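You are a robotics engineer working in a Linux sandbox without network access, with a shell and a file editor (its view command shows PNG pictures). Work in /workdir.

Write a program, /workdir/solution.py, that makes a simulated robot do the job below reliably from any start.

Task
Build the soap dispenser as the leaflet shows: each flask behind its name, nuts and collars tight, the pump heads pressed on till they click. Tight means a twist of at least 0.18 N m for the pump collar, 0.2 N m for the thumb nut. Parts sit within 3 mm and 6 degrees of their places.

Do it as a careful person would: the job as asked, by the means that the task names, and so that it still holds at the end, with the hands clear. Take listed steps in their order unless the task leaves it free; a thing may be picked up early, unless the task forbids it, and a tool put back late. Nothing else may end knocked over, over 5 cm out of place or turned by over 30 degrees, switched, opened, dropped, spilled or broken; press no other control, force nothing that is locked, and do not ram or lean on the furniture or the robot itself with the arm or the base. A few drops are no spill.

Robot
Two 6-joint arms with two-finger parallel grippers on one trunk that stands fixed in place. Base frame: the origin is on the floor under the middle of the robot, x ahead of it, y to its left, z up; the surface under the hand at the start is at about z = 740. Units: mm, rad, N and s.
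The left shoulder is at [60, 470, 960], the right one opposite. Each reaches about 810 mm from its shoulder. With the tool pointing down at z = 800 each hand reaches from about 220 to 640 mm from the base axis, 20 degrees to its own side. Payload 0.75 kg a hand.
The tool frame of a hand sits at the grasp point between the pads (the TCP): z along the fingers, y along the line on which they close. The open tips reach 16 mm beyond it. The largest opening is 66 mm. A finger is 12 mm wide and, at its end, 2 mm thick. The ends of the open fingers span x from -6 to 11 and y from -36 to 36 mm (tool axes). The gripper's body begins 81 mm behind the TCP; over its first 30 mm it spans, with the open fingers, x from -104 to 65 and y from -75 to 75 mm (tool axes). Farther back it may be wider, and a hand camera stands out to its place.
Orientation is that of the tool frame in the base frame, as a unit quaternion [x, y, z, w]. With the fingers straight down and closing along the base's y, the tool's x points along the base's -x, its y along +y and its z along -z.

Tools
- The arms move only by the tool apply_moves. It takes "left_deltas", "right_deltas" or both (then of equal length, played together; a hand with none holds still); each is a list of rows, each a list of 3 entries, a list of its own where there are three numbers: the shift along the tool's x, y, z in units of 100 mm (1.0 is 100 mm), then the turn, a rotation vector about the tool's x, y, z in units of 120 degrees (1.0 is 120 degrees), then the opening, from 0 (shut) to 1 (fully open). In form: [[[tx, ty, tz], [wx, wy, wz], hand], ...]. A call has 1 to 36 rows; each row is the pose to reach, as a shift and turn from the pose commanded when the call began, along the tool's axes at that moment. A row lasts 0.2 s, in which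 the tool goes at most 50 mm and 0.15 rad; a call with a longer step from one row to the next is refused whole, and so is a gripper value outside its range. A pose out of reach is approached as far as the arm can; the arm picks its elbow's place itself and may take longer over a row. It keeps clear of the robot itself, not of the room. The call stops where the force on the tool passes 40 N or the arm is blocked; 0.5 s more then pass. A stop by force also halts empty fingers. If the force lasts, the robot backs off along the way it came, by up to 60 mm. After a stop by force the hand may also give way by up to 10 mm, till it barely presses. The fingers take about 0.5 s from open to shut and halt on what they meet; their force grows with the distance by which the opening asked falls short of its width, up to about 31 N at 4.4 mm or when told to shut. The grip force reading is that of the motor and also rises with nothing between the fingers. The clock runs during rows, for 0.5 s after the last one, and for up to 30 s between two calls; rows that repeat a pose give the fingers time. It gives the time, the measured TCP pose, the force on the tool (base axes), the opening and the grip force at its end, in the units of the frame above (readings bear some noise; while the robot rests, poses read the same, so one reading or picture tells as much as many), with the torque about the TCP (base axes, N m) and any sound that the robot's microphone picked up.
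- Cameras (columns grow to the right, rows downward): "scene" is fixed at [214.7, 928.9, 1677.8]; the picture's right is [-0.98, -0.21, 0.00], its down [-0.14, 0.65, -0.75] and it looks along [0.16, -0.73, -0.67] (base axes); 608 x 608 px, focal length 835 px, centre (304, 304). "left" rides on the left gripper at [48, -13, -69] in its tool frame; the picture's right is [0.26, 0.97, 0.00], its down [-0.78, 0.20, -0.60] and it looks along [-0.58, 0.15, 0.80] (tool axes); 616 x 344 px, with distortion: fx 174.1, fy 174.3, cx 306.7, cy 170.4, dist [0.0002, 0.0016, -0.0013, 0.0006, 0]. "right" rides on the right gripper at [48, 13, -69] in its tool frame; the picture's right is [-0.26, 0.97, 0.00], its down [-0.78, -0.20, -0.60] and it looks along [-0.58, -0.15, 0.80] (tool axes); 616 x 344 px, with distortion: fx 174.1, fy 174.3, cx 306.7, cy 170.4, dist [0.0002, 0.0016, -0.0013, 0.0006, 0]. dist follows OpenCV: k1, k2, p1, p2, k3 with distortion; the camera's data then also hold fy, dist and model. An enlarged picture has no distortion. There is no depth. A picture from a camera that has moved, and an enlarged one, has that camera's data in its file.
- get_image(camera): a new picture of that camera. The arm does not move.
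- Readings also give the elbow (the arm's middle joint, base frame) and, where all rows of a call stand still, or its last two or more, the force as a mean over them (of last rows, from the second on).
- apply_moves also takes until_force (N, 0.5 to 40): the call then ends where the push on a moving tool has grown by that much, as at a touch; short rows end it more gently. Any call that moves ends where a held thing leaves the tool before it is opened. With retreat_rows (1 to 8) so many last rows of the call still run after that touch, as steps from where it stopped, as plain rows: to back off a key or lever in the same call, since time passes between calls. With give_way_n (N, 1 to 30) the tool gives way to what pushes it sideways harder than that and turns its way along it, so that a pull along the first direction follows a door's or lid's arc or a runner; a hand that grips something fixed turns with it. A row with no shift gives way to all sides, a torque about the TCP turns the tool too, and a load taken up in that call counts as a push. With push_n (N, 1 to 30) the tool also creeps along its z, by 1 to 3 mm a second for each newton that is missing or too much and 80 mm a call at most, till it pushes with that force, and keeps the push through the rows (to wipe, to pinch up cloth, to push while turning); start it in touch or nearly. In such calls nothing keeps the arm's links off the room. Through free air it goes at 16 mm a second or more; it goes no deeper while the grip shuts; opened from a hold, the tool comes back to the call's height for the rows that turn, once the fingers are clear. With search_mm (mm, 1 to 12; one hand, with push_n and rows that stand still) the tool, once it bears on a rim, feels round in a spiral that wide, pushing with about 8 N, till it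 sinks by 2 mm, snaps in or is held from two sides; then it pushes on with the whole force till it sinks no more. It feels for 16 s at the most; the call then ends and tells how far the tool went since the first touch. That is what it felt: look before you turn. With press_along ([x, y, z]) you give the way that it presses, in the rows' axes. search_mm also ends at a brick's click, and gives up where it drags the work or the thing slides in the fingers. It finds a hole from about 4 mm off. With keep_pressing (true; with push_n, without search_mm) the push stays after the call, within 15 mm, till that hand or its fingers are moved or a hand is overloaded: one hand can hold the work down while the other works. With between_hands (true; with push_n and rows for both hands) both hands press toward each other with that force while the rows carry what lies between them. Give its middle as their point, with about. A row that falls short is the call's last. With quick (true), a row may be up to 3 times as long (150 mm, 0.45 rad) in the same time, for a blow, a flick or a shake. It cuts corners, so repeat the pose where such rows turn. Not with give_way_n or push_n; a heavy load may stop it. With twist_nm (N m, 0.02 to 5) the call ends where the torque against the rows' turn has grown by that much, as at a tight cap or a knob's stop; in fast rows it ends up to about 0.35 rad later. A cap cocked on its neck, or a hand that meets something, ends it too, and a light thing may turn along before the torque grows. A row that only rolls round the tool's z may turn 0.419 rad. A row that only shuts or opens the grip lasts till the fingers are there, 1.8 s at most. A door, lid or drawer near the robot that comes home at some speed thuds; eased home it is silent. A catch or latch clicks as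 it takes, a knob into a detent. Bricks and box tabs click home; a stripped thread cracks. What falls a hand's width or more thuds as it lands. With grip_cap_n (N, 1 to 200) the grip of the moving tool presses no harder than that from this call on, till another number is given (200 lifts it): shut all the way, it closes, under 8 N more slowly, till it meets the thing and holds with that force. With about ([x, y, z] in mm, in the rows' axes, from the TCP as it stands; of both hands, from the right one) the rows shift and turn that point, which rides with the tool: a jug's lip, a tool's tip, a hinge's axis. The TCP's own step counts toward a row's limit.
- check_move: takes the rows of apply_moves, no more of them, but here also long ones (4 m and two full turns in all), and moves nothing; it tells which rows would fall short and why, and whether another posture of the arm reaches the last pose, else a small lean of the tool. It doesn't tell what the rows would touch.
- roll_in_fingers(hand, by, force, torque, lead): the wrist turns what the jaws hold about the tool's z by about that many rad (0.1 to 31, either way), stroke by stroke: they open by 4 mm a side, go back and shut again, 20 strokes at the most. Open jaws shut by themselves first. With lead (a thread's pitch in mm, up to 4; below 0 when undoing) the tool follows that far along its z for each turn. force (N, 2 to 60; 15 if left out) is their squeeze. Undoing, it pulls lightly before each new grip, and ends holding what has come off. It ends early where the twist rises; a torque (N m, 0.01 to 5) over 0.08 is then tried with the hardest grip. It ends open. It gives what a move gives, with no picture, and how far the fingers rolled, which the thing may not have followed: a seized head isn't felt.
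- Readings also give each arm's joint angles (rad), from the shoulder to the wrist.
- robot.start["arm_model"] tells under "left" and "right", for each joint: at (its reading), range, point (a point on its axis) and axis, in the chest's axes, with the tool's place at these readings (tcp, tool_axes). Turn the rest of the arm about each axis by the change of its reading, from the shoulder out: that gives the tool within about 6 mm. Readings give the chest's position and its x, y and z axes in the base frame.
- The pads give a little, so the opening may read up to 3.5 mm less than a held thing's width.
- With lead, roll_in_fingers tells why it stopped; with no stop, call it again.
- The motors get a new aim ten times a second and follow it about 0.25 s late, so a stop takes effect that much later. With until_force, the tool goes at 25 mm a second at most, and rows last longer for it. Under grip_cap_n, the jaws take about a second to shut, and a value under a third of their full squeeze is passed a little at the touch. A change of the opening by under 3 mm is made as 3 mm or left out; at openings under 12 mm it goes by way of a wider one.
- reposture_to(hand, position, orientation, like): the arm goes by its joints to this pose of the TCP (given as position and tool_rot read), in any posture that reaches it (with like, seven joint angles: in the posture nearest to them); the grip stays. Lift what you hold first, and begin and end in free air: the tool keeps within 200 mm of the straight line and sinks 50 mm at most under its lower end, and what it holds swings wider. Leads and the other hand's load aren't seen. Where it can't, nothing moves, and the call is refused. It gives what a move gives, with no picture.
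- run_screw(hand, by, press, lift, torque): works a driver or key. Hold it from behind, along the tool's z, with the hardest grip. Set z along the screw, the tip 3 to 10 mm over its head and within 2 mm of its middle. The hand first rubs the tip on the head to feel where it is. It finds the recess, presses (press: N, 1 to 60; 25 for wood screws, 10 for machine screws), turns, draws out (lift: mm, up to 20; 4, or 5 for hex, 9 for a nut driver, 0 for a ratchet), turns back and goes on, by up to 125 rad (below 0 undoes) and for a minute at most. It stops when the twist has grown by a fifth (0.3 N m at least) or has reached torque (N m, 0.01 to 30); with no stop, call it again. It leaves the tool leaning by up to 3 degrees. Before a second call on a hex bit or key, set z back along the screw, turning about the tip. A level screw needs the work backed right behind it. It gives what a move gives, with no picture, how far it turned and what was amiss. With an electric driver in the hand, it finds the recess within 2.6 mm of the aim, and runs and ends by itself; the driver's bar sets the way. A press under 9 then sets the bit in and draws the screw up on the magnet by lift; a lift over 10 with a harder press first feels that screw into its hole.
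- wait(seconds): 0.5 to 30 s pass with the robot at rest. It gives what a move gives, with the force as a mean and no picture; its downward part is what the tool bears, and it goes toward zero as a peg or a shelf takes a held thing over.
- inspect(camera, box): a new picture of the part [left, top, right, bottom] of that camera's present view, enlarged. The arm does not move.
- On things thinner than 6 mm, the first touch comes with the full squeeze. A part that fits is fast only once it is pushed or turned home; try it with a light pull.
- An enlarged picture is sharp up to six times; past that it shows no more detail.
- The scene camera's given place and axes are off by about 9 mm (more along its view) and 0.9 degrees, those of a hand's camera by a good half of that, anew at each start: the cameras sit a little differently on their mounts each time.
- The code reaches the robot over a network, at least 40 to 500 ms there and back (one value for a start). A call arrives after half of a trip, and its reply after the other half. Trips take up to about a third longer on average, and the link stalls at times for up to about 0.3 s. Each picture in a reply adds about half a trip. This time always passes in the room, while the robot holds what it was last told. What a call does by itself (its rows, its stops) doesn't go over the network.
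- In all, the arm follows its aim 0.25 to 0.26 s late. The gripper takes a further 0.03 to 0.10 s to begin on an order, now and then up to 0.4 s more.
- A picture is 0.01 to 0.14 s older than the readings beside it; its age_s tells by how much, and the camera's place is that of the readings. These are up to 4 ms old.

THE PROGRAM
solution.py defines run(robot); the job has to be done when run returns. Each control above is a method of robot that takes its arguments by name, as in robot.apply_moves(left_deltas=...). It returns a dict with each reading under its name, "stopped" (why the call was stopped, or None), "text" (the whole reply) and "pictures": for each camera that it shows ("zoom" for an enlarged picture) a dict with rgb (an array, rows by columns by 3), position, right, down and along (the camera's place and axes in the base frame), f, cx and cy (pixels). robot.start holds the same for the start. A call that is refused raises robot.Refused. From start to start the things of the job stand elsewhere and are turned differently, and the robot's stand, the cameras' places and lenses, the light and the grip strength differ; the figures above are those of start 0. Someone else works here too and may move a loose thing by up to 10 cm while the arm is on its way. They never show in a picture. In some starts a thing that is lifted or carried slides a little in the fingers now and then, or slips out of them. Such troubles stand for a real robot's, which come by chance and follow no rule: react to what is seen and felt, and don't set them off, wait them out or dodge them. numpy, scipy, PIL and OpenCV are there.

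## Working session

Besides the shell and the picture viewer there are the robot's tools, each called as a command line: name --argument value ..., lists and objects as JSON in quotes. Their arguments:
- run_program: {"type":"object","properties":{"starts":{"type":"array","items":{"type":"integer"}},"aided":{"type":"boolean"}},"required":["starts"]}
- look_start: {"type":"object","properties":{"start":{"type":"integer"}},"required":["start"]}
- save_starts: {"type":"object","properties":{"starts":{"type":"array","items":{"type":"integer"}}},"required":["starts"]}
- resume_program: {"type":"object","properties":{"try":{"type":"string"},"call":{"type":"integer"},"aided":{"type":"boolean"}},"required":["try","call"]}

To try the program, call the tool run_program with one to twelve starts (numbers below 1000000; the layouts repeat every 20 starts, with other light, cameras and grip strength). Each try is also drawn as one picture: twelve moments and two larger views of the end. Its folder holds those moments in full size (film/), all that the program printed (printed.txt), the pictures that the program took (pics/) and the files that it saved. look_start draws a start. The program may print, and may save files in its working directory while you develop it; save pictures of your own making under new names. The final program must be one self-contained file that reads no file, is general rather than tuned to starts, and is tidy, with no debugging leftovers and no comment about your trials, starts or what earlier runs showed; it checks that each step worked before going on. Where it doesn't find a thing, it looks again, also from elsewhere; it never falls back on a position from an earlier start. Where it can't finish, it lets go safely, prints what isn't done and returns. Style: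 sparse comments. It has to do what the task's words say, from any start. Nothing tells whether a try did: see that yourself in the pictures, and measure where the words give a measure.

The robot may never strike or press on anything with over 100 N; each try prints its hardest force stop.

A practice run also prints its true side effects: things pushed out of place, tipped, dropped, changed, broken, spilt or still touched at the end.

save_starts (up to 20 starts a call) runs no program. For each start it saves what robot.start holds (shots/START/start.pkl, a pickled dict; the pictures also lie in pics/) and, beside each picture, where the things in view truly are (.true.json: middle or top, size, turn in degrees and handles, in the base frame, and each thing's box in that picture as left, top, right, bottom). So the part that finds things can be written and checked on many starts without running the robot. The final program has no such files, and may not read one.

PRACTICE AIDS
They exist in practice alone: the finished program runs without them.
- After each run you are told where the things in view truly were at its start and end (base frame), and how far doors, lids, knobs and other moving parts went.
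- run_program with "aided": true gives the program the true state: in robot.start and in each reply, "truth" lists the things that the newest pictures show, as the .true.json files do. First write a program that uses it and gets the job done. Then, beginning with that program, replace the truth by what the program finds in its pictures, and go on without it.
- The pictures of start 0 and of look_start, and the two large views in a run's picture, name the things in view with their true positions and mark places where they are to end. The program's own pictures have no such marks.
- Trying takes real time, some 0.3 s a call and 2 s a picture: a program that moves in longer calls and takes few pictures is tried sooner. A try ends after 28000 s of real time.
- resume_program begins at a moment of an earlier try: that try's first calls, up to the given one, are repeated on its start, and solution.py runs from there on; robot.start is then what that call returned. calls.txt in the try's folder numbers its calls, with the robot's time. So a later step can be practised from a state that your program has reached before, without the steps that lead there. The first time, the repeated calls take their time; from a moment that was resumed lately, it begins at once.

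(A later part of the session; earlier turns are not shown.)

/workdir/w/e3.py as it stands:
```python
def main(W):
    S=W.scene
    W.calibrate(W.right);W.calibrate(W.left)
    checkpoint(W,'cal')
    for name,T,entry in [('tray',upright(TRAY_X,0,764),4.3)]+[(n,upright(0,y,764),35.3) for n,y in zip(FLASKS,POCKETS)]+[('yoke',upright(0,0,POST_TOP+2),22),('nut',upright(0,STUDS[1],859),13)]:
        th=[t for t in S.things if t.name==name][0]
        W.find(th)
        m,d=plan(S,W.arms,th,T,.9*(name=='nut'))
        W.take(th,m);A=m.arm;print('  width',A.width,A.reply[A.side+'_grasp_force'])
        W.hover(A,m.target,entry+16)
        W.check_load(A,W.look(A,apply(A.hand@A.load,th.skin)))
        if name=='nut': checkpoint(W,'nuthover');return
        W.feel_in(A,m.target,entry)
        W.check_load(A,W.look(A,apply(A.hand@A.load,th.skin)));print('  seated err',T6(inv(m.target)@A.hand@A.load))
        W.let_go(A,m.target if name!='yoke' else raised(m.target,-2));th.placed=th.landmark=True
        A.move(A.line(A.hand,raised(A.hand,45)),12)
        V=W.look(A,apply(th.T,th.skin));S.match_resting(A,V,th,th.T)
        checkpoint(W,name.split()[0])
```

View /workdir/w/m.png

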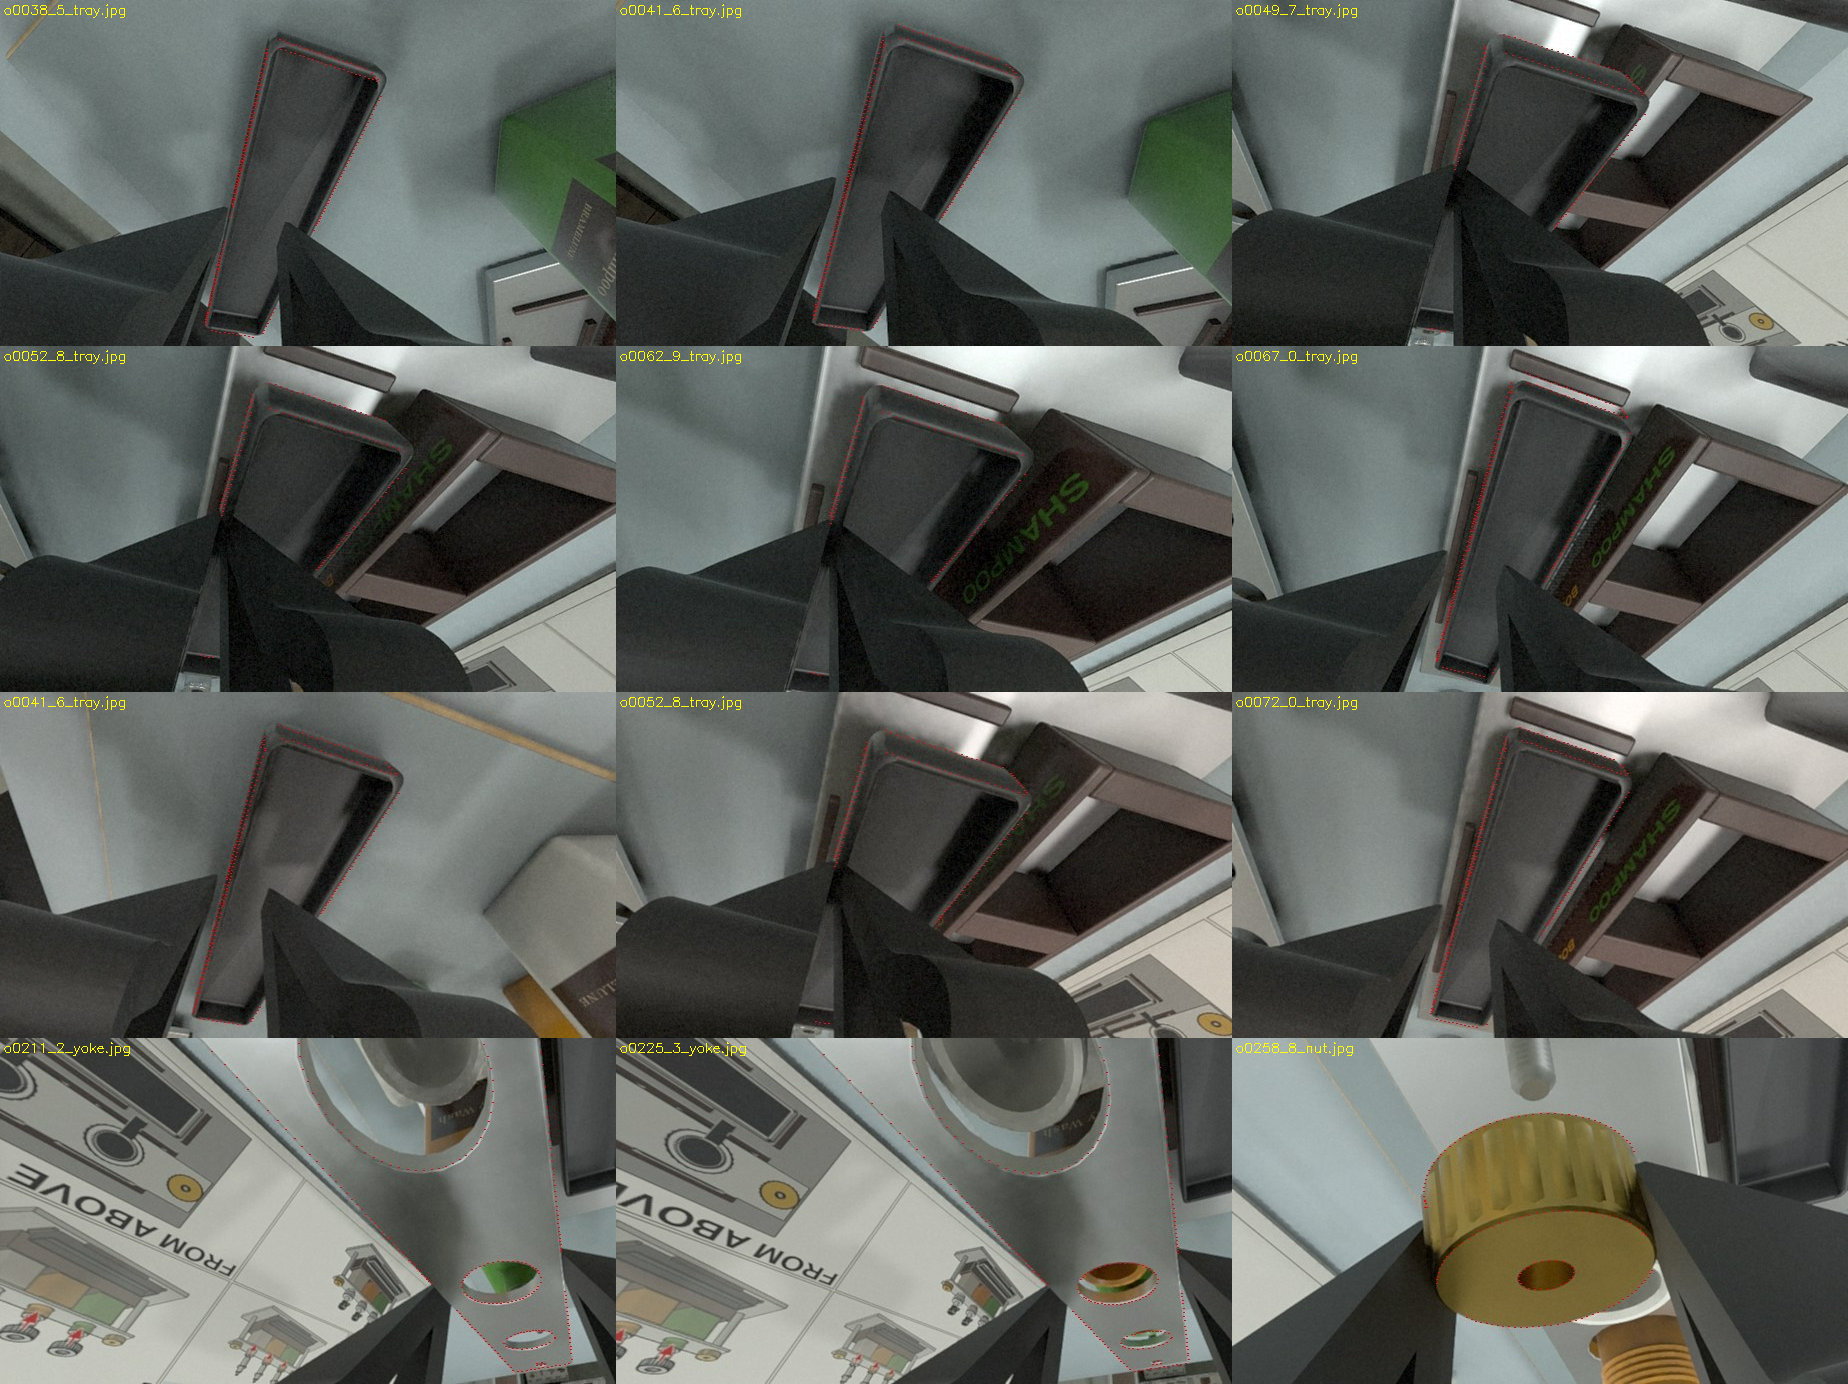

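```bash
cd /workdir && wc -l src/*.py w/dv.py w/e3.py && cat src/10_geom.py src/20_parts.py
```

```text
  215 src/10_geom.py
  172 src/20_parts.py
  149 src/30_vision.py
  214 src/40_arm.py
  195 src/50_scene.py
  115 src/60_plan.py
  180 src/70_work.py
   93 w/dv.py
   18 w/e3.py
 1351 total
"""Builds the soap dispenser. Lengths are in mm, angles in rad.

Poses are in the board's frame unless said otherwise: its origin lies on the floor under the middle
pocket, x points from the tray to the flasks, y to the left and z up.
"""
import cv2
import numpy as np
from scipy.spatial import ConvexHull
from scipy.spatial.transform import Rotation

rad, deg, norm, inv = np.radians, np.degrees, np.linalg.norm, np.linalg.inv
UP = np.array([0.0, 0.0, 1.0])


class Trouble(Exception):
    """A step did not work."""


# Poses

def rot(v):
    return Rotation.from_rotvec(v).as_matrix()


def rotvec(R):
    return Rotation.from_matrix(R).as_rotvec()


def rot_y(a):
    c, s = np.cos(a), np.sin(a)
    return np.array([[c, 0, s], [0, 1, 0], [-s, 0, c]])


def rot_z(a):
    c, s = np.cos(a), np.sin(a)
    return np.array([[c, -s, 0], [s, c, 0], [0, 0, 1]])


def pose(p=(0, 0, 0), R=np.eye(3)):
    T = np.eye(4)
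    T[:3, :3], T[:3, 3] = R, p
    return T


def upright(x, y, z, yaw=0.0):
    x, y, z, yaw = np.broadcast_arrays(x, y, z, yaw)
    return twist(np.stack([x, y, z, 0 * yaw, 0 * yaw, yaw], -1))


def raised(T, dz):
    return pose(dz * UP) @ T


def apply(T, P):
    if T.ndim > 2:
        return P @ T[:, :3, :3].transpose(0, 2, 1) + T[:, None, :3, 3]
    return np.asarray(P, float) @ T[:3, :3].T + T[:3, 3]


def twist(x):
    x = np.array(x, float)
    T = np.tile(np.eye(4), x.shape[:-1] + (1, 1))
    T[..., :3, :3], T[..., :3, 3] = rot(x[..., 3:]), x[..., :3]
    return T


def untwist(T):
    return np.r_[T[:3, 3], rotvec(T[:3, :3])]


def about(point, motion):
    return pose(point) @ motion @ pose(-np.asarray(point, float))


def blend(A, B, s):
    turn = rot(s * rotvec(B[:3, :3] @ A[:3, :3].T))
    return pose(A[:3, 3] + s * (B[:3, 3] - A[:3, 3]), turn @ A[:3, :3])


def yaw_of(T):
    return np.arctan2(T[1, 0] - T[0, 1], T[0, 0] + T[1, 1])


def lean_of(T):
    return np.arccos(np.clip(T[2, 2], -1, 1))


def wrap(a, period=2 * np.pi):
    return (a + period / 2) % period - period / 2


def grid(*axes):
    return np.array(np.meshgrid(*axes, indexing='ij'), float).reshape(len(axes), -1).T


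def span(reach, step):
    return np.arange(-int(reach / step), int(reach / step) + 1) * step


# Shapes

class Shape:
    """A rigid thing: convex solids that hide and collide, and the edges that a camera sees."""

    def __init__(self, step):
        self.step = step
        self.solids, self.marks, self.cones = [], [], []

    def spread(self, length):
        n = max(2, int(length / self.step + 0.37))
        return (np.arange(n) + 0.5) / n

    def line(self, a, b):
        a, b = np.asarray(a, float), np.asarray(b, float)
        s = self.spread(norm(b - a))[:, None]
        self.marks.append((a + s * (b - a), np.tile((b - a) / len(s), (len(s), 1)), np.arange(len(s))))

    def frame(self, x0, x1, y0, y1, z, cut=0.0):
        for x in (x0, x1):
            self.line((x, y0 + cut, z), (x, y1 - cut, z))
        for y in (y0, y1):
            self.line((x0 + cut, y, z), (x1 - cut, y, z))

    def ring(self, r, z, x=0.0, y=0.0):
        a = 2 * np.pi * self.spread(max(2 * np.pi * r, 16 * self.step))
        c, s = r * np.cos(a), r * np.sin(a)
        steps = np.c_[-s, c, 0 * a] * 2 * np.pi / len(a)
        self.marks.append((np.c_[x + c, y + s, z + 0 * a], steps, np.arange(len(a))))

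    def solid(self, corners):
        corners = np.asarray(corners, float)
        planes = np.unique(ConvexHull(corners).equations.round(5), axis=0)
        middle = (corners.min(0) + corners.max(0)) / 2
        self.solids.append((corners, planes, middle, norm(corners - middle, axis=1).max()))

    def block(self, x0, x1, y0, y1, z0, z1):
        self.solid(grid((x0, x1), (y0, y1), (z0, z1)))

    def box(self, x0, x1, y0, y1, z0, z1, solid=True):
        if solid:
            self.block(x0, x1, y0, y1, z0, z1)
        self.frame(x0, x1, y0, y1, z0)
        self.frame(x0, x1, y0, y1, z1)
        if z1 - z0 > 9:
            for x, y in grid((x0, x1), (y0, y1)):
                self.line((x, y, z0), (x, y, z1))

    def cone(self, r0, z0, r1, z1, x=0.0, y=0.0, solid=True, outline=True):
        if outline:
            self.cones.append((r0, z0, r1, z1, x, y, self.spread(z1 - z0)))
        if solid:
            a = np.arange(16) * np.pi / 8
            self.solid(np.vstack([np.c_[x + r * np.cos(a), y + r * np.sin(a), z + 0 * a]
                                  for r, z in ((r0, z0), (r1, z1))]))

    def corners(self):
        return np.vstack([solid[0] for solid in self.solids])

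    def edges(self, eye):
        """Edge points, the step along the edge at each, and each point's number on its edge."""
        marks = list(self.marks)
        for r0, z0, r1, z1, x, y, s in self.cones:
            at_eye = r0 + (r1 - r0) * (eye[2] - z0) / (z1 - z0)
            cos = at_eye / max(np.hypot(eye[0] - x, eye[1] - y), 1e-6)
            for side in (-1, 1) if abs(cos) < 0.95 else ():
                a = np.arctan2(eye[1] - y, eye[0] - x) + side * np.arccos(cos)
                p0 = np.array([x + r0 * np.cos(a), y + r0 * np.sin(a), z0])
                d = np.array([x + r1 * np.cos(a), y + r1 * np.sin(a), z1]) - p0
                marks.append((p0 + s[:, None] * d, np.tile(d / len(s), (len(s), 1)), np.arange(len(s))))
        return [np.concatenate(column) for column in zip(*marks)]

    def hides(self, eye, P, grow):
        hidden = np.zeros(len(P), bool)
        D = P - eye
        length = np.einsum('ij,ij->i', D, D)
        for _, planes, middle, radius in self.solids:
            off = np.clip(D @ (middle - eye) / length, 0, 1)[:, None] * D + eye - middle
            near = np.flatnonzero((np.einsum('ij,ij->i', off, off) < (radius + grow + 1) ** 2) & ~hidden)
            if len(near):
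                slope = D[near] @ planes[:, :3].T
                slope[np.abs(slope) < 1e-9] = 1e-9
                t = (grow - planes[:, 3] - planes[:, :3] @ eye) / slope
                hidden[near] = np.where(slope < 0, t, 0).max(1).clip(0) < np.where(slope > 0, t, 1).min(1).clip(None, 1)
        return hidden

    def skin(self, step):
        """Points spread over the solids' faces."""
        points = []
        for corners, *_ in self.solids:
            for a, b, c in corners[ConvexHull(corners).simplices]:
                n = int(max(norm(b - a), norm(c - a), norm(c - b)) / step * 2) + 2
                uv = grid(*[np.linspace(0, 1, n)] * 2)
                points.append(a + uv[uv.sum(1) < 1.001] @ [b - a, c - a])
        points = np.vstack([self.corners()] + points)
        return points[np.unique(np.round(points / step), axis=0, return_index=True)[1]]


class Group:
    """Several shapes, each with its pose, seen as one."""

    def __init__(self, members):
        self.members = [(shape, T, inv(T)) for shape, T in members]

    def edges(self, eye):
        marks = []
        for shape, T, back in self.members:
            P, D, number = shape.edges(apply(back, eye))
            marks.append((apply(T, P), D @ T[:3, :3].T, number))
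        return [np.concatenate(column) for column in zip(*marks)]

    def hides(self, eye, P, grow):
        hidden = np.zeros(len(P), bool)
        for shape, _, back in self.members:
            hidden[~hidden] = shape.hides(apply(back, eye), apply(back, P[~hidden]), grow)
        return hidden


TABLE_TOP, BOARD_TOP, PLATE_TOP, CRADLE_TOP = 740.0, 752.0, 764.0, 799.3
POST_TOP, STUD_TOP, NECK_TOP, INSERT_SEAT = 854.1, 872.1, 878.0, 778.4
BOARD_NEAR, BOARD_FAR, BOARD_SIDE = -240.3, 77.8, 338.8
POCKETS, STUDS, TRAY_X = (60.0, 0.0, -60.0), (110.1, -110.1), -59.05
FLASKS = ('shampoo flask', 'body wash flask', 'lotion flask')
YOKE_REST = upright(-205.3, 0, 764)
RACK_PLACES = [upright(34.9, y, 753.7) for y in (-190.3, -245.4, -300.4)]


def floor_at(x, y):
    return np.where((x > BOARD_NEAR) & (x < BOARD_FAR) & (np.abs(y) < BOARD_SIDE), BOARD_TOP, TABLE_TOP)


def board_shape():
    s = Shape(4.0)
    s.box(BOARD_NEAR, BOARD_FAR, -BOARD_SIDE, BOARD_SIDE, TABLE_TOP, BOARD_TOP)
    return s


def blocks_shape():
    s = Shape(2.0)
    for y in (-85, 85):
        s.block(-229, -181.5, y - 5, y + 5, BOARD_TOP, PLATE_TOP)
    return s


def base_shape():
    s = Shape(2.0)
    s.box(-89.4, 38.4, -124.1, 124.1, BOARD_TOP, PLATE_TOP)
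    for rail in ((-86.05, -81.3, -49.75, 49.75), (-36.8, -32.2, -49.75, 49.75),
                 (-80.0, -38.2, 86.3, 90.9), (-80.0, -38.2, -90.9, -86.3)):
        s.box(*rail, PLATE_TOP, 768.3)
    s.box(-26.5, 26.5, -89.9, 89.9, PLATE_TOP, CRADLE_TOP, solid=False)
    for m in (-1, 1):
        s.block(m * 23.05, m * 26.5, -89.9, 89.9, PLATE_TOP, CRADLE_TOP)
        s.block(-26.5, 26.5, m * 23.05, m * 36.95, PLATE_TOP, CRADLE_TOP)
        s.block(-26.5, 26.5, m * 83.05, m * 89.9, PLATE_TOP, CRADLE_TOP)
    for y in POCKETS:
        for z in (PLATE_TOP, CRADLE_TOP):
            s.frame(-23.05, 23.05, y - 23.05, y + 23.05, z)
    for y in STUDS:
        s.cone(5.97, PLATE_TOP, 5.97, POST_TOP, 0, y)
        s.cone(2.97, POST_TOP, 2.97, STUD_TOP - 1.2, 0, y)
        for r, z in ((5.97, PLATE_TOP), (5.97, POST_TOP), (2.0, STUD_TOP)):
            s.ring(r, z, 0, y)
    return s


def rack_shape():
    s = Shape(2.0)
    s.box(17.2, 52.7, -330.15, -160.5, 850.8, 855.4)
    for y in (-330.15, -168.0):
        s.box(17.2, 52.7, y, y + 7.5, BOARD_TOP, 850.8)
    return s


def yoke_shape():
    s = Shape(1.5)
    s.box(-20.7, 20.7, -122.8, 122.8, 0, 5)
    for y in POCKETS:
        s.ring(13.3, 5, 0, y)
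    for y in STUDS:
        s.ring(3.9, 5, 0, y)
    return s


def knurled_shape(radius, rim, bore, height, chamfer):
    s = Shape(0.8)
    s.cone(radius, 1, radius, height - chamfer)
    s.cone(rim, 0, rim, height, outline=False)
    for r, z in ((rim, height), (bore, height), (radius, 0.5)):
        s.ring(r, z)
    return s


def head_shape():
    s = Shape(0.8)
    for cone in ((9.3, 0, 9.3, 12.9), (12.44, 12.9, 12.44, 19.8), (12.44, 19.8, 11.04, 22)):
        s.cone(*cone)
    for r, z in ((9.3, 0), (12.44, 12.9), (11.04, 22)):
        s.ring(r, z)
    s.box(-33.35, -10, -3.16, 3.16, 14.5, 20.6)
    return s


def insert_shape():
    s = Shape(1.0)
    for cone in ((2.87, 0, 2.87, 63.4), (2.87, 63.4, 7.87, 70.6), (7.87, 70.6, 7.87, 99.6),
                 (6.95, 101.7, 6.95, 118.9), (3.35, 119.6, 3.35, 130.3)):
        s.cone(*cone)
    s.cone(11.3, 99.6, 11.3, 101.7, outline=False)
    for r, z in ((11.3, 99.6), (11.3, 101.7), (6.95, 101.7), (6.5, 119.6), (2.66, 131)):
        s.ring(r, z)
    return s


def flask_shape():
    s = Shape(1.5)
    s.solid(np.r_[grid((-21.8, 21.8), (-19, 19), (0, 88.5)), grid((-19, 19), (-21.8, 21.8), (0, 88.5))])
    for x, y in grid((-18.8, 18.8), (-18.8, 18.8)):
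        s.cone(3, 3, 3, 85.5, x, y, solid=False)
    s.frame(-21.1, 21.1, -21.1, 21.1, 0.7, 3)
    s.frame(-20.9, 20.9, -20.9, 20.9, 88.5, 3)
    s.cone(12, 92, 12, 114)
    s.ring(11.45, 114)
    s.ring(9.84, 114)
    for side in range(4):
        label = grid([21.82], (-17.6, 17.6), (44.5, 78.8))[[0, 1, 3, 2]] @ rot_z(side * np.pi / 2)
        for k in range(4):
            s.line(label[k], label[k - 1])
    return s


def tray_shape():
    s = Shape(1.5)
    s.block(-20.6, 20.6, -84.7, 84.7, 1.1, 17.3)
    for z in (1.1, 17.3):
        s.frame(-20.6, 20.6, -84.7, 84.7, z, 3)
    for x, y in grid((-17.6, 17.6), (-81.7, 81.7)):
        s.cone(3, 2, 3, 15.4, x, y, solid=False)
    return s


def finger_shape(side):
    """The shut finger on one side, in the hand's frame: the tool's, but centred on the tips."""
    def inner(x, z):
        return np.array([x, side * 0.1 * (16 - z), z])

    def outer(x, y, z):
        return np.array([x, side * y, z])

    s = Shape(0.8)
    front, back, tip = inner(5.74, 16), inner(-4.3, 16), outer(5.74, 1.68, 16)
    heel, knuckle, palm, window = inner(-28.6, -52), outer(16.24, 24.9, -37), inner(16.5, -39), inner(-0.5, -1.7)
    s.solid([front, back, tip, heel, knuckle, palm, outer(-4.3, 1.68, 16), outer(-28.6, 24.9, -52),
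             inner(10, -60), outer(10, 26, -60)])
    root = (17, -39), (22, -50), (22, -58), (16, -68), (16, -85), (-25, -85), (-28, -55)
    s.solid([inner(x, z) for x, z in root] + [outer(x, 27, z) for x, z in root])
    for a, b, part in ((front, back, 1), (back, heel, 0.92), (tip, knuckle, 0.9), (front, palm, 0.9),
                       (window, inner(-18.6, -52), 1), (window, inner(6.04, -35), 1)):
        s.line(a, a + part * (b - a))
    return s


def palm_shape():
    s = Shape(1.0)
    s.block(-28, 26, -76, 76, -104, -80)
    s.block(-32, 26, -26, 26, -215, -104)
    s.block(-107, -32, -24, 24, -135, -92)
    s.solid([(x, y, z) for x, z in ((38, -75), (52, -63), (64, -78), (52, -90), (24, -92)) for y in (-23, 23)])
    return s


BOARD, BLOCKS, BASE, RACK = board_shape(), blocks_shape(), base_shape(), rack_shape()
SHAPES = {'tray': tray_shape(), 'flask': flask_shape(), 'yoke': yoke_shape(), 'head': head_shape(),
          'insert': insert_shape(), 'nut': knurled_shape(13.17, 12.68, 3.23, 13, 1),
          'collar': knurled_shape(16.7, 15.86, 7.46, 16, 2)}
LEAFLET_SKIN = grid(np.arange(125, 240, 3), span(300, 3), [1010])
FIXED_SKIN = np.vstack([BASE.skin(3.0), RACK.skin(3.0), BLOCKS.skin(3.0), LEAFLET_SKIN])
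FINGERS = {side: finger_shape(side) for side in (-1, 1)}
FINGER_SKINS = {side: finger.skin(3.5) for side, finger in FINGERS.items()}
PALM_SKIN = palm_shape().skin(8.0)


def fingers(width):
    return Group([(finger, pose((0, side * width / 2, 0))) for side, finger in FINGERS.items()])


def hand_skin(width):
    return np.vstack([skin + (0, side * width / 2, 0) for side, skin in FINGER_SKINS.items()] + [PALM_SKIN])
```

```bash
cd /workdir && cat src/30_vision.py src/40_arm.py
```

```text
# Pictures

class View:
    """One undistorted picture with its edge strengths."""

    def __init__(self, picture):
        self.rgb = np.ascontiguousarray(picture['rgb'])
        self.f, self.centre = picture['f'], np.array([picture['cx'], picture['cy']]) - 0.5
        self.size = np.array(self.rgb.shape[1::-1])
        self.read = pose(picture['position'], np.c_[picture['right'], picture['down'], picture['along']])
        self.read[:3, :3] = Rotation.from_matrix(self.read[:3, :3]).as_matrix()
        self.tone = cv2.GaussianBlur(self.rgb.astype(np.float32) + 45, (0, 0), 0.7)
        self.fields = {}

    def project(self, X):
        return X[..., :2] / np.maximum(X[..., 2:], 1.0) * self.f + self.centre

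    def inside(self, uv, border=3):
        return np.all((uv >= border) & (uv < self.size - 1 - border), axis=-1)

    def outline(self, X, D, number, spacing):
        """Thins edge points (camera frame) to the spacing; gives their indices, pixels and normals."""
        uv = self.project(X)
        along = self.project(X + D) - uv
        step = norm(along, axis=1)
        stride = np.clip(np.round(spacing / np.maximum(step, 1e-3)), 1, 1000).astype(int)
        keep = np.flatnonzero((X[:, 2] > 15) & self.inside(uv) & (step > 0.02) & (number % stride == stride // 2))
        along = along[keep] / step[keep, None]
        return keep, uv[keep], np.c_[-along[:, 1], along[:, 0]]

    def crossings(self, uv, normal, reach):
        """Offsets and strengths of the edges that lie across each normal."""
        s = np.arange(-reach - 2, reach + 3, dtype=np.float32)
        profile = 0
        for side in (-1.5, 0, 1.5):
            start = uv + side * np.c_[normal[:, 1], -normal[:, 0]]
            x, y = [(start[:, k, None] + s * normal[:, k, None]).astype(np.float32) for k in (0, 1)]
            profile = profile + cv2.remap(self.tone, x, y, cv2.INTER_LINEAR, borderMode=cv2.BORDER_REPLICATE)
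        slope = (profile[:, 2:] - profile[:, :-2]) / 2
        g = np.sqrt(slope.mean(2) ** 2 + 2 * slope.var(2))
        a, b, c = g[:, :-2], g[:, 1:-1], g[:, 2:]
        strength = b / profile[:, 2:-2].mean(2)
        peak = (b > a) & (b >= c) & (strength > 0.011)
        offset = s[2:-2] + 0.5 * (a - c) / np.minimum(a - 2 * b + c, -1e-9) * peak
        return offset, strength * peak

    def field(self, blur):
        """Edge evidence for eight directions, spread by blur pixels."""
        if blur not in self.fields:
            gx, gy = [cv2.Sobel(np.log(self.tone), -1, *d, scale=0.125) for d in ((1, 0), (0, 1))]
            xx, yy, xy = (gx * gx).mean(2), (gy * gy).mean(2), (gx * gy).mean(2)
            angle = 0.5 * np.arctan2(2 * xy, xx - yy)
            strength = np.clip((np.sqrt(xx + yy) - 0.008) / 0.03, 0, 1)
            layers = []
            for k in range(8):
                e = strength * np.maximum(np.cos(2 * angle - k * np.pi / 4), 0) ** 4
                e = cv2.GaussianBlur(e, (0, 0), blur) - 0.8 * cv2.GaussianBlur(e, (0, 0), 3 * blur + 2)
                layers.append(np.minimum(e * max(1, 0.8 * blur), 0.6))
            self.fields[blur] = np.array(layers, np.float32)
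        return self.fields[blur]


def seen_edges(shape, T, others):
    """The shape's edge points that a camera sees; T and the poses in others are in its frame."""
    eye = inv(T)[:3, 3]
    P, D, number = shape.edges(eye)
    keep = np.flatnonzero(~shape.hides(eye, P, -0.25))
    for other, place, grow in others:
        back = inv(place)
        keep = keep[~other.hides(back[:3, 3], apply(back @ T, P[keep]), grow)]
    return P[keep], D[keep], number[keep]


def rate(view, shape, T, others, candidates, blur, points=250):
    """How well the edges seen at T fit the picture at each of the candidate poses."""
    P, D, number = seen_edges(shape, T, others)
    keep = view.outline(apply(T, P), D @ T[:3, :3].T, number, 2.0)[0]
    if len(keep) < 6:
        return np.zeros(len(candidates))
    keep = keep[np.linspace(0, len(keep) - 1, min(points, len(keep))).astype(int)]
    P, D, field = P[keep].astype(np.float32), D[keep].astype(np.float32), view.field(blur)
    scores = []
    for k in range(0, len(candidates), 1000):
        C = candidates[k:k + 1000].astype(np.float32)
        R = C[:, :3, :3].transpose(0, 2, 1)
        X = P @ R + C[:, None, :3, 3]
        uv = view.project(X)
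        along = view.project(X + D @ R) - uv
        layer = np.round(np.arctan2(along[..., 0], -along[..., 1]) * 8 / np.pi).astype(int) % 8
        ok = view.inside(uv, 1) & (X[..., 2] > 15)
        u, v = np.moveaxis(np.where(ok[..., None], uv + 0.5, 0).astype(int), 2, 0)
        scores.append((field[layer, v, u] * ok).mean(1))
    return np.concatenate(scores)


class Fit:
    """A pose in the camera's frame, with the share and count of edge points found and the uncertainty."""

    def __init__(self, T, share, count, cov):
        self.T, self.share, self.count, self.cov = T, share, count, cov


def fit(views, shape, T, others, frame, spread, reaches, prior=None):
    """Moves the shape onto the pictures' edges.

    The six degrees of freedom are those of frame; spread gives their deviations or covariance about prior.
    reaches are the search distances in turn, in pixels of the whole picture.
    """
    to_frame = inv(frame)
    prior = T if prior is None else prior
    stiff = inv(spread if np.ndim(spread) == 2 else np.diag(np.square(spread)))
    for turn, reach in enumerate(reaches):
        if turn % 3 == 0:
            P, D, number = seen_edges(shape, T, others)
        X = apply(T, P)
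        sets, taken = [], np.zeros(len(P), bool)
        for view in sorted(views, key=lambda v: -v.f):
            keep, uv, normal = view.outline(X, D @ T[:3, :3].T, number, 4.0)
            fresh = ~taken[keep]
            taken |= view.inside(view.project(X), 8)
            if fresh.any():
                wide = max(reach * view.f / 175, 1.6)
                sets.append((view, P[keep[fresh]], uv[fresh], normal[fresh], wide,
                             *view.crossings(uv[fresh], normal[fresh], int(wide + 1.5))))
        if not sets:
            return Fit(T, 0.0, 0, inv(stiff))
        for narrow in (0.7, 0.5, 0.4, 0.33):
            H, b = stiff.copy(), -stiff @ untwist(to_frame @ T @ inv(prior) @ frame)
            found = total = 0
            for view, points, uv, normal, wide, offset, strength in sets:
                X = apply(T, points)
                scale = view.f / X[:, 2]
                miss = offset - np.einsum('ij,ij->i', view.project(X) - uv, normal)[:, None]
                floor = np.hypot(0.5, 0.12 * scale)
                window = np.maximum(wide * narrow, floor)[:, None]
                merit = np.sqrt(np.minimum(strength, 0.1) * 10) * np.exp(-0.5 * (miss / window) ** 2)
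                best = np.arange(len(X)), merit.argmax(1)
                miss, weight = miss[best], merit[best] / (8 * floor ** 2)
                g = np.c_[normal, -np.einsum('ij,ij->i', normal, X[:, :2]) / X[:, 2]] * scale[:, None]
                g = g @ frame[:3, :3]
                J = np.c_[g, np.cross(apply(to_frame, X), g)]
                H += J.T @ (J * weight[:, None])
                b += J.T @ (weight * miss)
                found += np.sum((weight > 0) & (np.abs(miss) < 2 * floor))
                total += len(X)
            T = frame @ twist(np.linalg.solve(H, b)) @ to_frame @ T
    return Fit(T, found / total, found, inv(H))


# Arms

UPPER_ARM, ELBOW_OFFSET, FOREARM, TOOL = 300.0, 59.55, 300.0, 199.75
LOW_LIMITS = np.array([-2.9, -1.6, 0.5, -2.8, 0.22, -2.9])
HIGH_LIMITS = np.array([2.9, 1.16, 2.7, 2.8, 2.1, 2.9])
HAND_IN_TOOL = twist([2.7, -0.1, 0.5, 0, rad(-0.35), 0])
FULL_WIDTH = 66.0
PIVOT = (0, 0, 800)


def aim(point, azimuth, tilt, anchor=(0, 0, 0)):
    """The hand with anchor at point, its fingers tilted from straight down toward azimuth."""
    return pose(point, rot_z(azimuth) @ rot_y(np.pi - tilt)) @ pose(-np.asarray(anchor, float))


class Chain:
    """An arm's kinematics in the robot's base frame."""

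    def __init__(self, side):
        self.sign = 1 if side == 'right' else -1
        self.shoulder = np.array([60.0, -470.0 * self.sign, 960.0])

    def forward(self, q):
        R = rot_z(self.sign * q[0]) @ rot_y(q[1])
        wrist = self.shoulder + R @ (ELBOW_OFFSET, 0, UPPER_ARM) + R @ rot_y(q[2]) @ (0, 0, FOREARM)
        R = R @ rot_y(q[2]) @ rot_z(self.sign * q[3]) @ rot_y(q[4]) @ rot_z(self.sign * q[5])
        return pose(wrist + TOOL * R[:, 2], R)

    def inverse(self, T):
        """The joints for one pose or many; a pose out of reach gives a straight elbow."""
        x, y, z = np.moveaxis(T[..., :3, 3] - TOOL * T[..., :3, 2] - self.shoulder, -1, 0)
        upper, slant = np.hypot(UPPER_ARM, ELBOW_OFFSET), np.arctan2(ELBOW_OFFSET, UPPER_ARM)
        bend = np.arccos(np.clip((x * x + y * y + z * z - upper ** 2 - FOREARM ** 2) / (2 * upper * FOREARM), -1, 1))
        waist = np.arctan2(y, x)
        lift = np.arctan2(np.hypot(x, y), z) - np.arctan2(FOREARM * np.sin(bend), upper + FOREARM * np.cos(bend))
        forearm = Rotation.from_euler('ZY', np.stack([waist, lift + bend], -1)).as_matrix()
        M = np.swapaxes(forearm, -1, -2) @ T[..., :3, :3]
        return np.stack([self.sign * waist, lift - slant, bend + slant,
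                         self.sign * np.arctan2(M[..., 1, 2], M[..., 0, 2]), np.arccos(M[..., 2, 2].clip(-1, 1)),
                         self.sign * np.arctan2(M[..., 2, 1], -M[..., 2, 0])], -1)


class Calibration:
    """Kalman filter for where the hand truly is on the board, given the joint readings.

    Its state: the board's pose, lasting joint offsets, and joint errors that hold only nearby.
    """
    NEARBY = rad([0.08, 0.1, 0.1, 0.25, 0.25, 0.25])

    def __init__(self, chain, board):
        self.chain, self.start, self.last = chain, inv(board), None
        self.state = np.zeros(18)
        self.cov = np.diag(np.r_[40, 40, 3, rad([0.4, 0.4, 6, 1.5, 1.5, 1.5, 2.5, 2.5, 2.5]), self.NEARBY] ** 2)

    def base(self, state):
        return about(PIVOT, twist(state[:6])) @ self.start

    def hand(self, q, state=None):
        state = self.state if state is None else state
        return self.base(state) @ self.chain.forward(q + state[6:12] + state[12:]) @ HAND_IN_TOOL

    def joints(self, H):
        return self.chain.inverse(inv(self.base(self.state)) @ H @ inv(HAND_IN_TOOL)) - self.state[6:12] - self.state[12:]

    def loosen(self, shift):
        """Allows for the board having slid."""
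        self.cov[[0, 1, 5], [0, 1, 5]] += np.array([shift, shift, shift / 300]) ** 2

    def slopes(self, q, state, H):
        back = inv(H)
        miss = untwist(back @ self.hand(q, state))
        return miss, np.array([untwist(back @ self.hand(q, state + d)) - miss for d in 1e-5 * np.eye(18)]).T / 1e-5

    def carried(self, q):
        """The state and its covariance after a move to q."""
        kept = 0.0 if self.last is None else 0.9 * np.exp(-np.abs(q - self.last).max() / 0.5)
        fade = np.r_[np.ones(12), np.full(6, kept)]
        renewed = np.diag(np.r_[np.zeros(12), (1 - kept ** 2) * self.NEARBY ** 2])
        return self.state * fade, self.cov * np.outer(fade, fade) + renewed

    def spread(self, q):
        """The covariance of the hand's pose, in its own frame."""
        J = self.slopes(q, self.state, self.hand(q))[1]
        return J @ self.carried(q)[1] @ J.T

    def update(self, q, H, cov):
        """Takes in a seen hand pose, whose covariance is in the hand's frame."""
        before, P = self.carried(q)
        state = before
        for _ in range(3):
            miss, J = self.slopes(q, state, H)
            gain = P @ J.T @ inv(J @ P @ J.T + cov)
            state = before - gain @ (miss + J @ (before - state))
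        self.state, self.cov, self.last = state, P - gain @ J @ P, q.copy()


class Arm:
    """One arm. held is the thing in its fingers and load that thing's pose in the hand's frame."""

    def __init__(self, robot, side):
        self.robot, self.side, self.chain = robot, side, Chain(side)
        self.note(robot.start)
        self.command, self.opening = self.q.copy(), FULL_WIDTH
        self.held = self.load = None
        self.calibration = Calibration(self.chain, pose((520, 40, 0)))
        self.size = np.array(robot.start['pictures'][side]['rgb'].shape[1::-1], float)
        self.lens = self.picture()
        self.mount = inv(self.chain.forward(self.q) @ HAND_IN_TOOL) @ self.lens.read

    def note(self, reply):
        self.reply = reply
        T = pose(reply[self.side + '_position'], Rotation.from_quat(reply[self.side + '_tool_rot']).as_matrix())
        self.q = self.chain.inverse(T)
        self.width = reply[self.side + '_grip_width']

    @property
    def hand(self):
        return self.calibration.hand(self.q)

    @property
    def camera(self):
        return self.hand @ self.mount

    def play(self, path, **options):
        """Runs a row for each set of joints, or several where the step is too long for one."""
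        poses = [self.chain.forward(self.command)]
        for q in path:
            last, T = poses[-1], self.chain.forward(q)
            step = untwist(inv(last) @ T)
            n = int(max(norm(step[:3]) / 49, norm(step[3:]) / 0.147)) + 1
            poses += [blend(last, T, (k + 1) / n) for k in range(n)]
        for k in range(0, len(poses) - 1, 36):
            steps = [untwist(inv(poses[k]) @ T) for T in poses[k + 1:k + 37]]
            rows = [[(s[:3] / 100).tolist(), (s[3:] / rad(120)).tolist(), float(self.opening / FULL_WIDTH)] for s in steps]
            self.note(self.robot.apply_moves(**{self.side + '_deltas': rows}, **options))
            if self.reply['stopped'] or 'out of reach' in self.reply['text']:
                self.command = self.q.copy()
                raise Trouble(f'the {self.side} arm was stopped: {self.reply["text"]}')
        self.command = np.array(path[-1])

    def lead(self, q, heading):
        """What to command beyond q against friction and sag, for joints heading one way or the other."""
        wrist = apply(self.chain.forward(q), (0, 0, -TOOL))
        load = norm((wrist - self.chain.shoulder)[:2]) / 560
        return rad(heading * (0.22, 0.15 + 0.4 * load, 0.25, 0.05, 0.1, 0.35) - np.array([0, load - 0.45, -0.15, 0, 0.4, 0]))

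    def rows(self, waypoints, speed=40.0, turn=0.12):
        """Commands that lead through the joint waypoints with at most this shift and turn a row."""
        fine = np.vstack([np.linspace(a, b, 12)[1:] for a, b in zip([self.q, *waypoints], waypoints)])
        fine = np.vstack([self.q, fine])
        poses = [self.chain.forward(q) for q in fine]
        steps = np.array([untwist(inv(a) @ b) for a, b in zip(poses, poses[1:])])
        time = np.r_[0, np.cumsum(np.maximum(norm(steps[:, :3], axis=1) / speed, norm(steps[:, 3:], axis=1) / turn))]
        path = np.array([np.interp(np.linspace(0, time[-1], int(time[-1]) + 2), time, joint) for joint in fine.T]).T
        heading, rows = np.zeros(6), []
        for before, q in zip(path, path[1:]):
            heading = np.clip(heading + (q - before) / rad(0.25), -1, 1)
            rows.append(q + self.lead(q, heading))
        return rows

    def move(self, waypoints, speed=40.0, turn=0.12):
        self.play(self.rows(waypoints, speed, turn))

    def joints(self, H):
        """The joints for a hand pose, which is drawn toward the shoulder where it is out of reach."""
        shoulder = apply(self.calibration.base(self.calibration.state), self.chain.shoulder)
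        back = (shoulder - apply(H, (0, 0, -TOOL))) * (1, 1, 0)
        for step in range(0, 300, 3):
            q = self.calibration.joints(pose(step * back / norm(back)) @ H)
            if q[2] >= LOW_LIMITS[2]:
                break
        return q.clip(LOW_LIMITS, HIGH_LIMITS)

    def line(self, A, B):
        """Joint waypoints from just after hand pose A straight to B."""
        n = int(norm((B - A)[:3, 3]) / 25) + 1
        return [self.joints(blend(A, B, (k + 1) / n)) for k in range(n)]

    def shift(self, d, rows=1):
        """Shifts the command without turning it, which the arm follows most truly."""
        d = self.calibration.base(self.calibration.state)[:3, :3].T @ d
        T = self.chain.forward(self.command)
        self.play([self.chain.inverse(pose(d * (k + 1) / rows) @ T) for k in range(rows)])

    def lower(self, point, goal, above=2.5):
        """Brings a point of the hand's frame down to just above the goal; gives what is left."""
        for _ in range(16):
            error = apply(self.hand, point) - goal
            if error[2] < above:
                break
            self.shift(np.r_[-0.7 * error[:2], -np.clip(0.45 * (error[2] - above + 2), 1.5, 12)])
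        return apply(self.hand, point) - goal

    def relax(self):
        """Commands the pose that the arm is in, so that it presses on nothing."""
        self.play([self.q + self.lead(self.q, np.array([0, 0.5, 0, 0, 0, 0]))])

    def grip(self, opening, **options):
        self.opening = opening
        self.play([self.command], **options)

    def picture(self, points=None, margin=8.0):
        """The whole view, or the part of it that shows the points."""
        low, high = np.zeros(2), self.size
        if points is not None:
            X = apply(inv(self.camera), points)
            uv, pad = self.lens.project(X), margin * self.lens.f / X[:, 2:].clip(40)
            a, b = np.clip((uv - pad).min(0), low, high), np.clip((uv + pad).max(0), low, high)
            size = high * np.clip(((b - a) / high).max(), 1 / 6, 1)
            low = np.clip((a + b - size) / 2, 0, high - size)
            high = low + size
        return View(self.robot.inspect(camera=self.side, box=[int(v) for v in np.r_[low, high]])['pictures']['zoom'])
```

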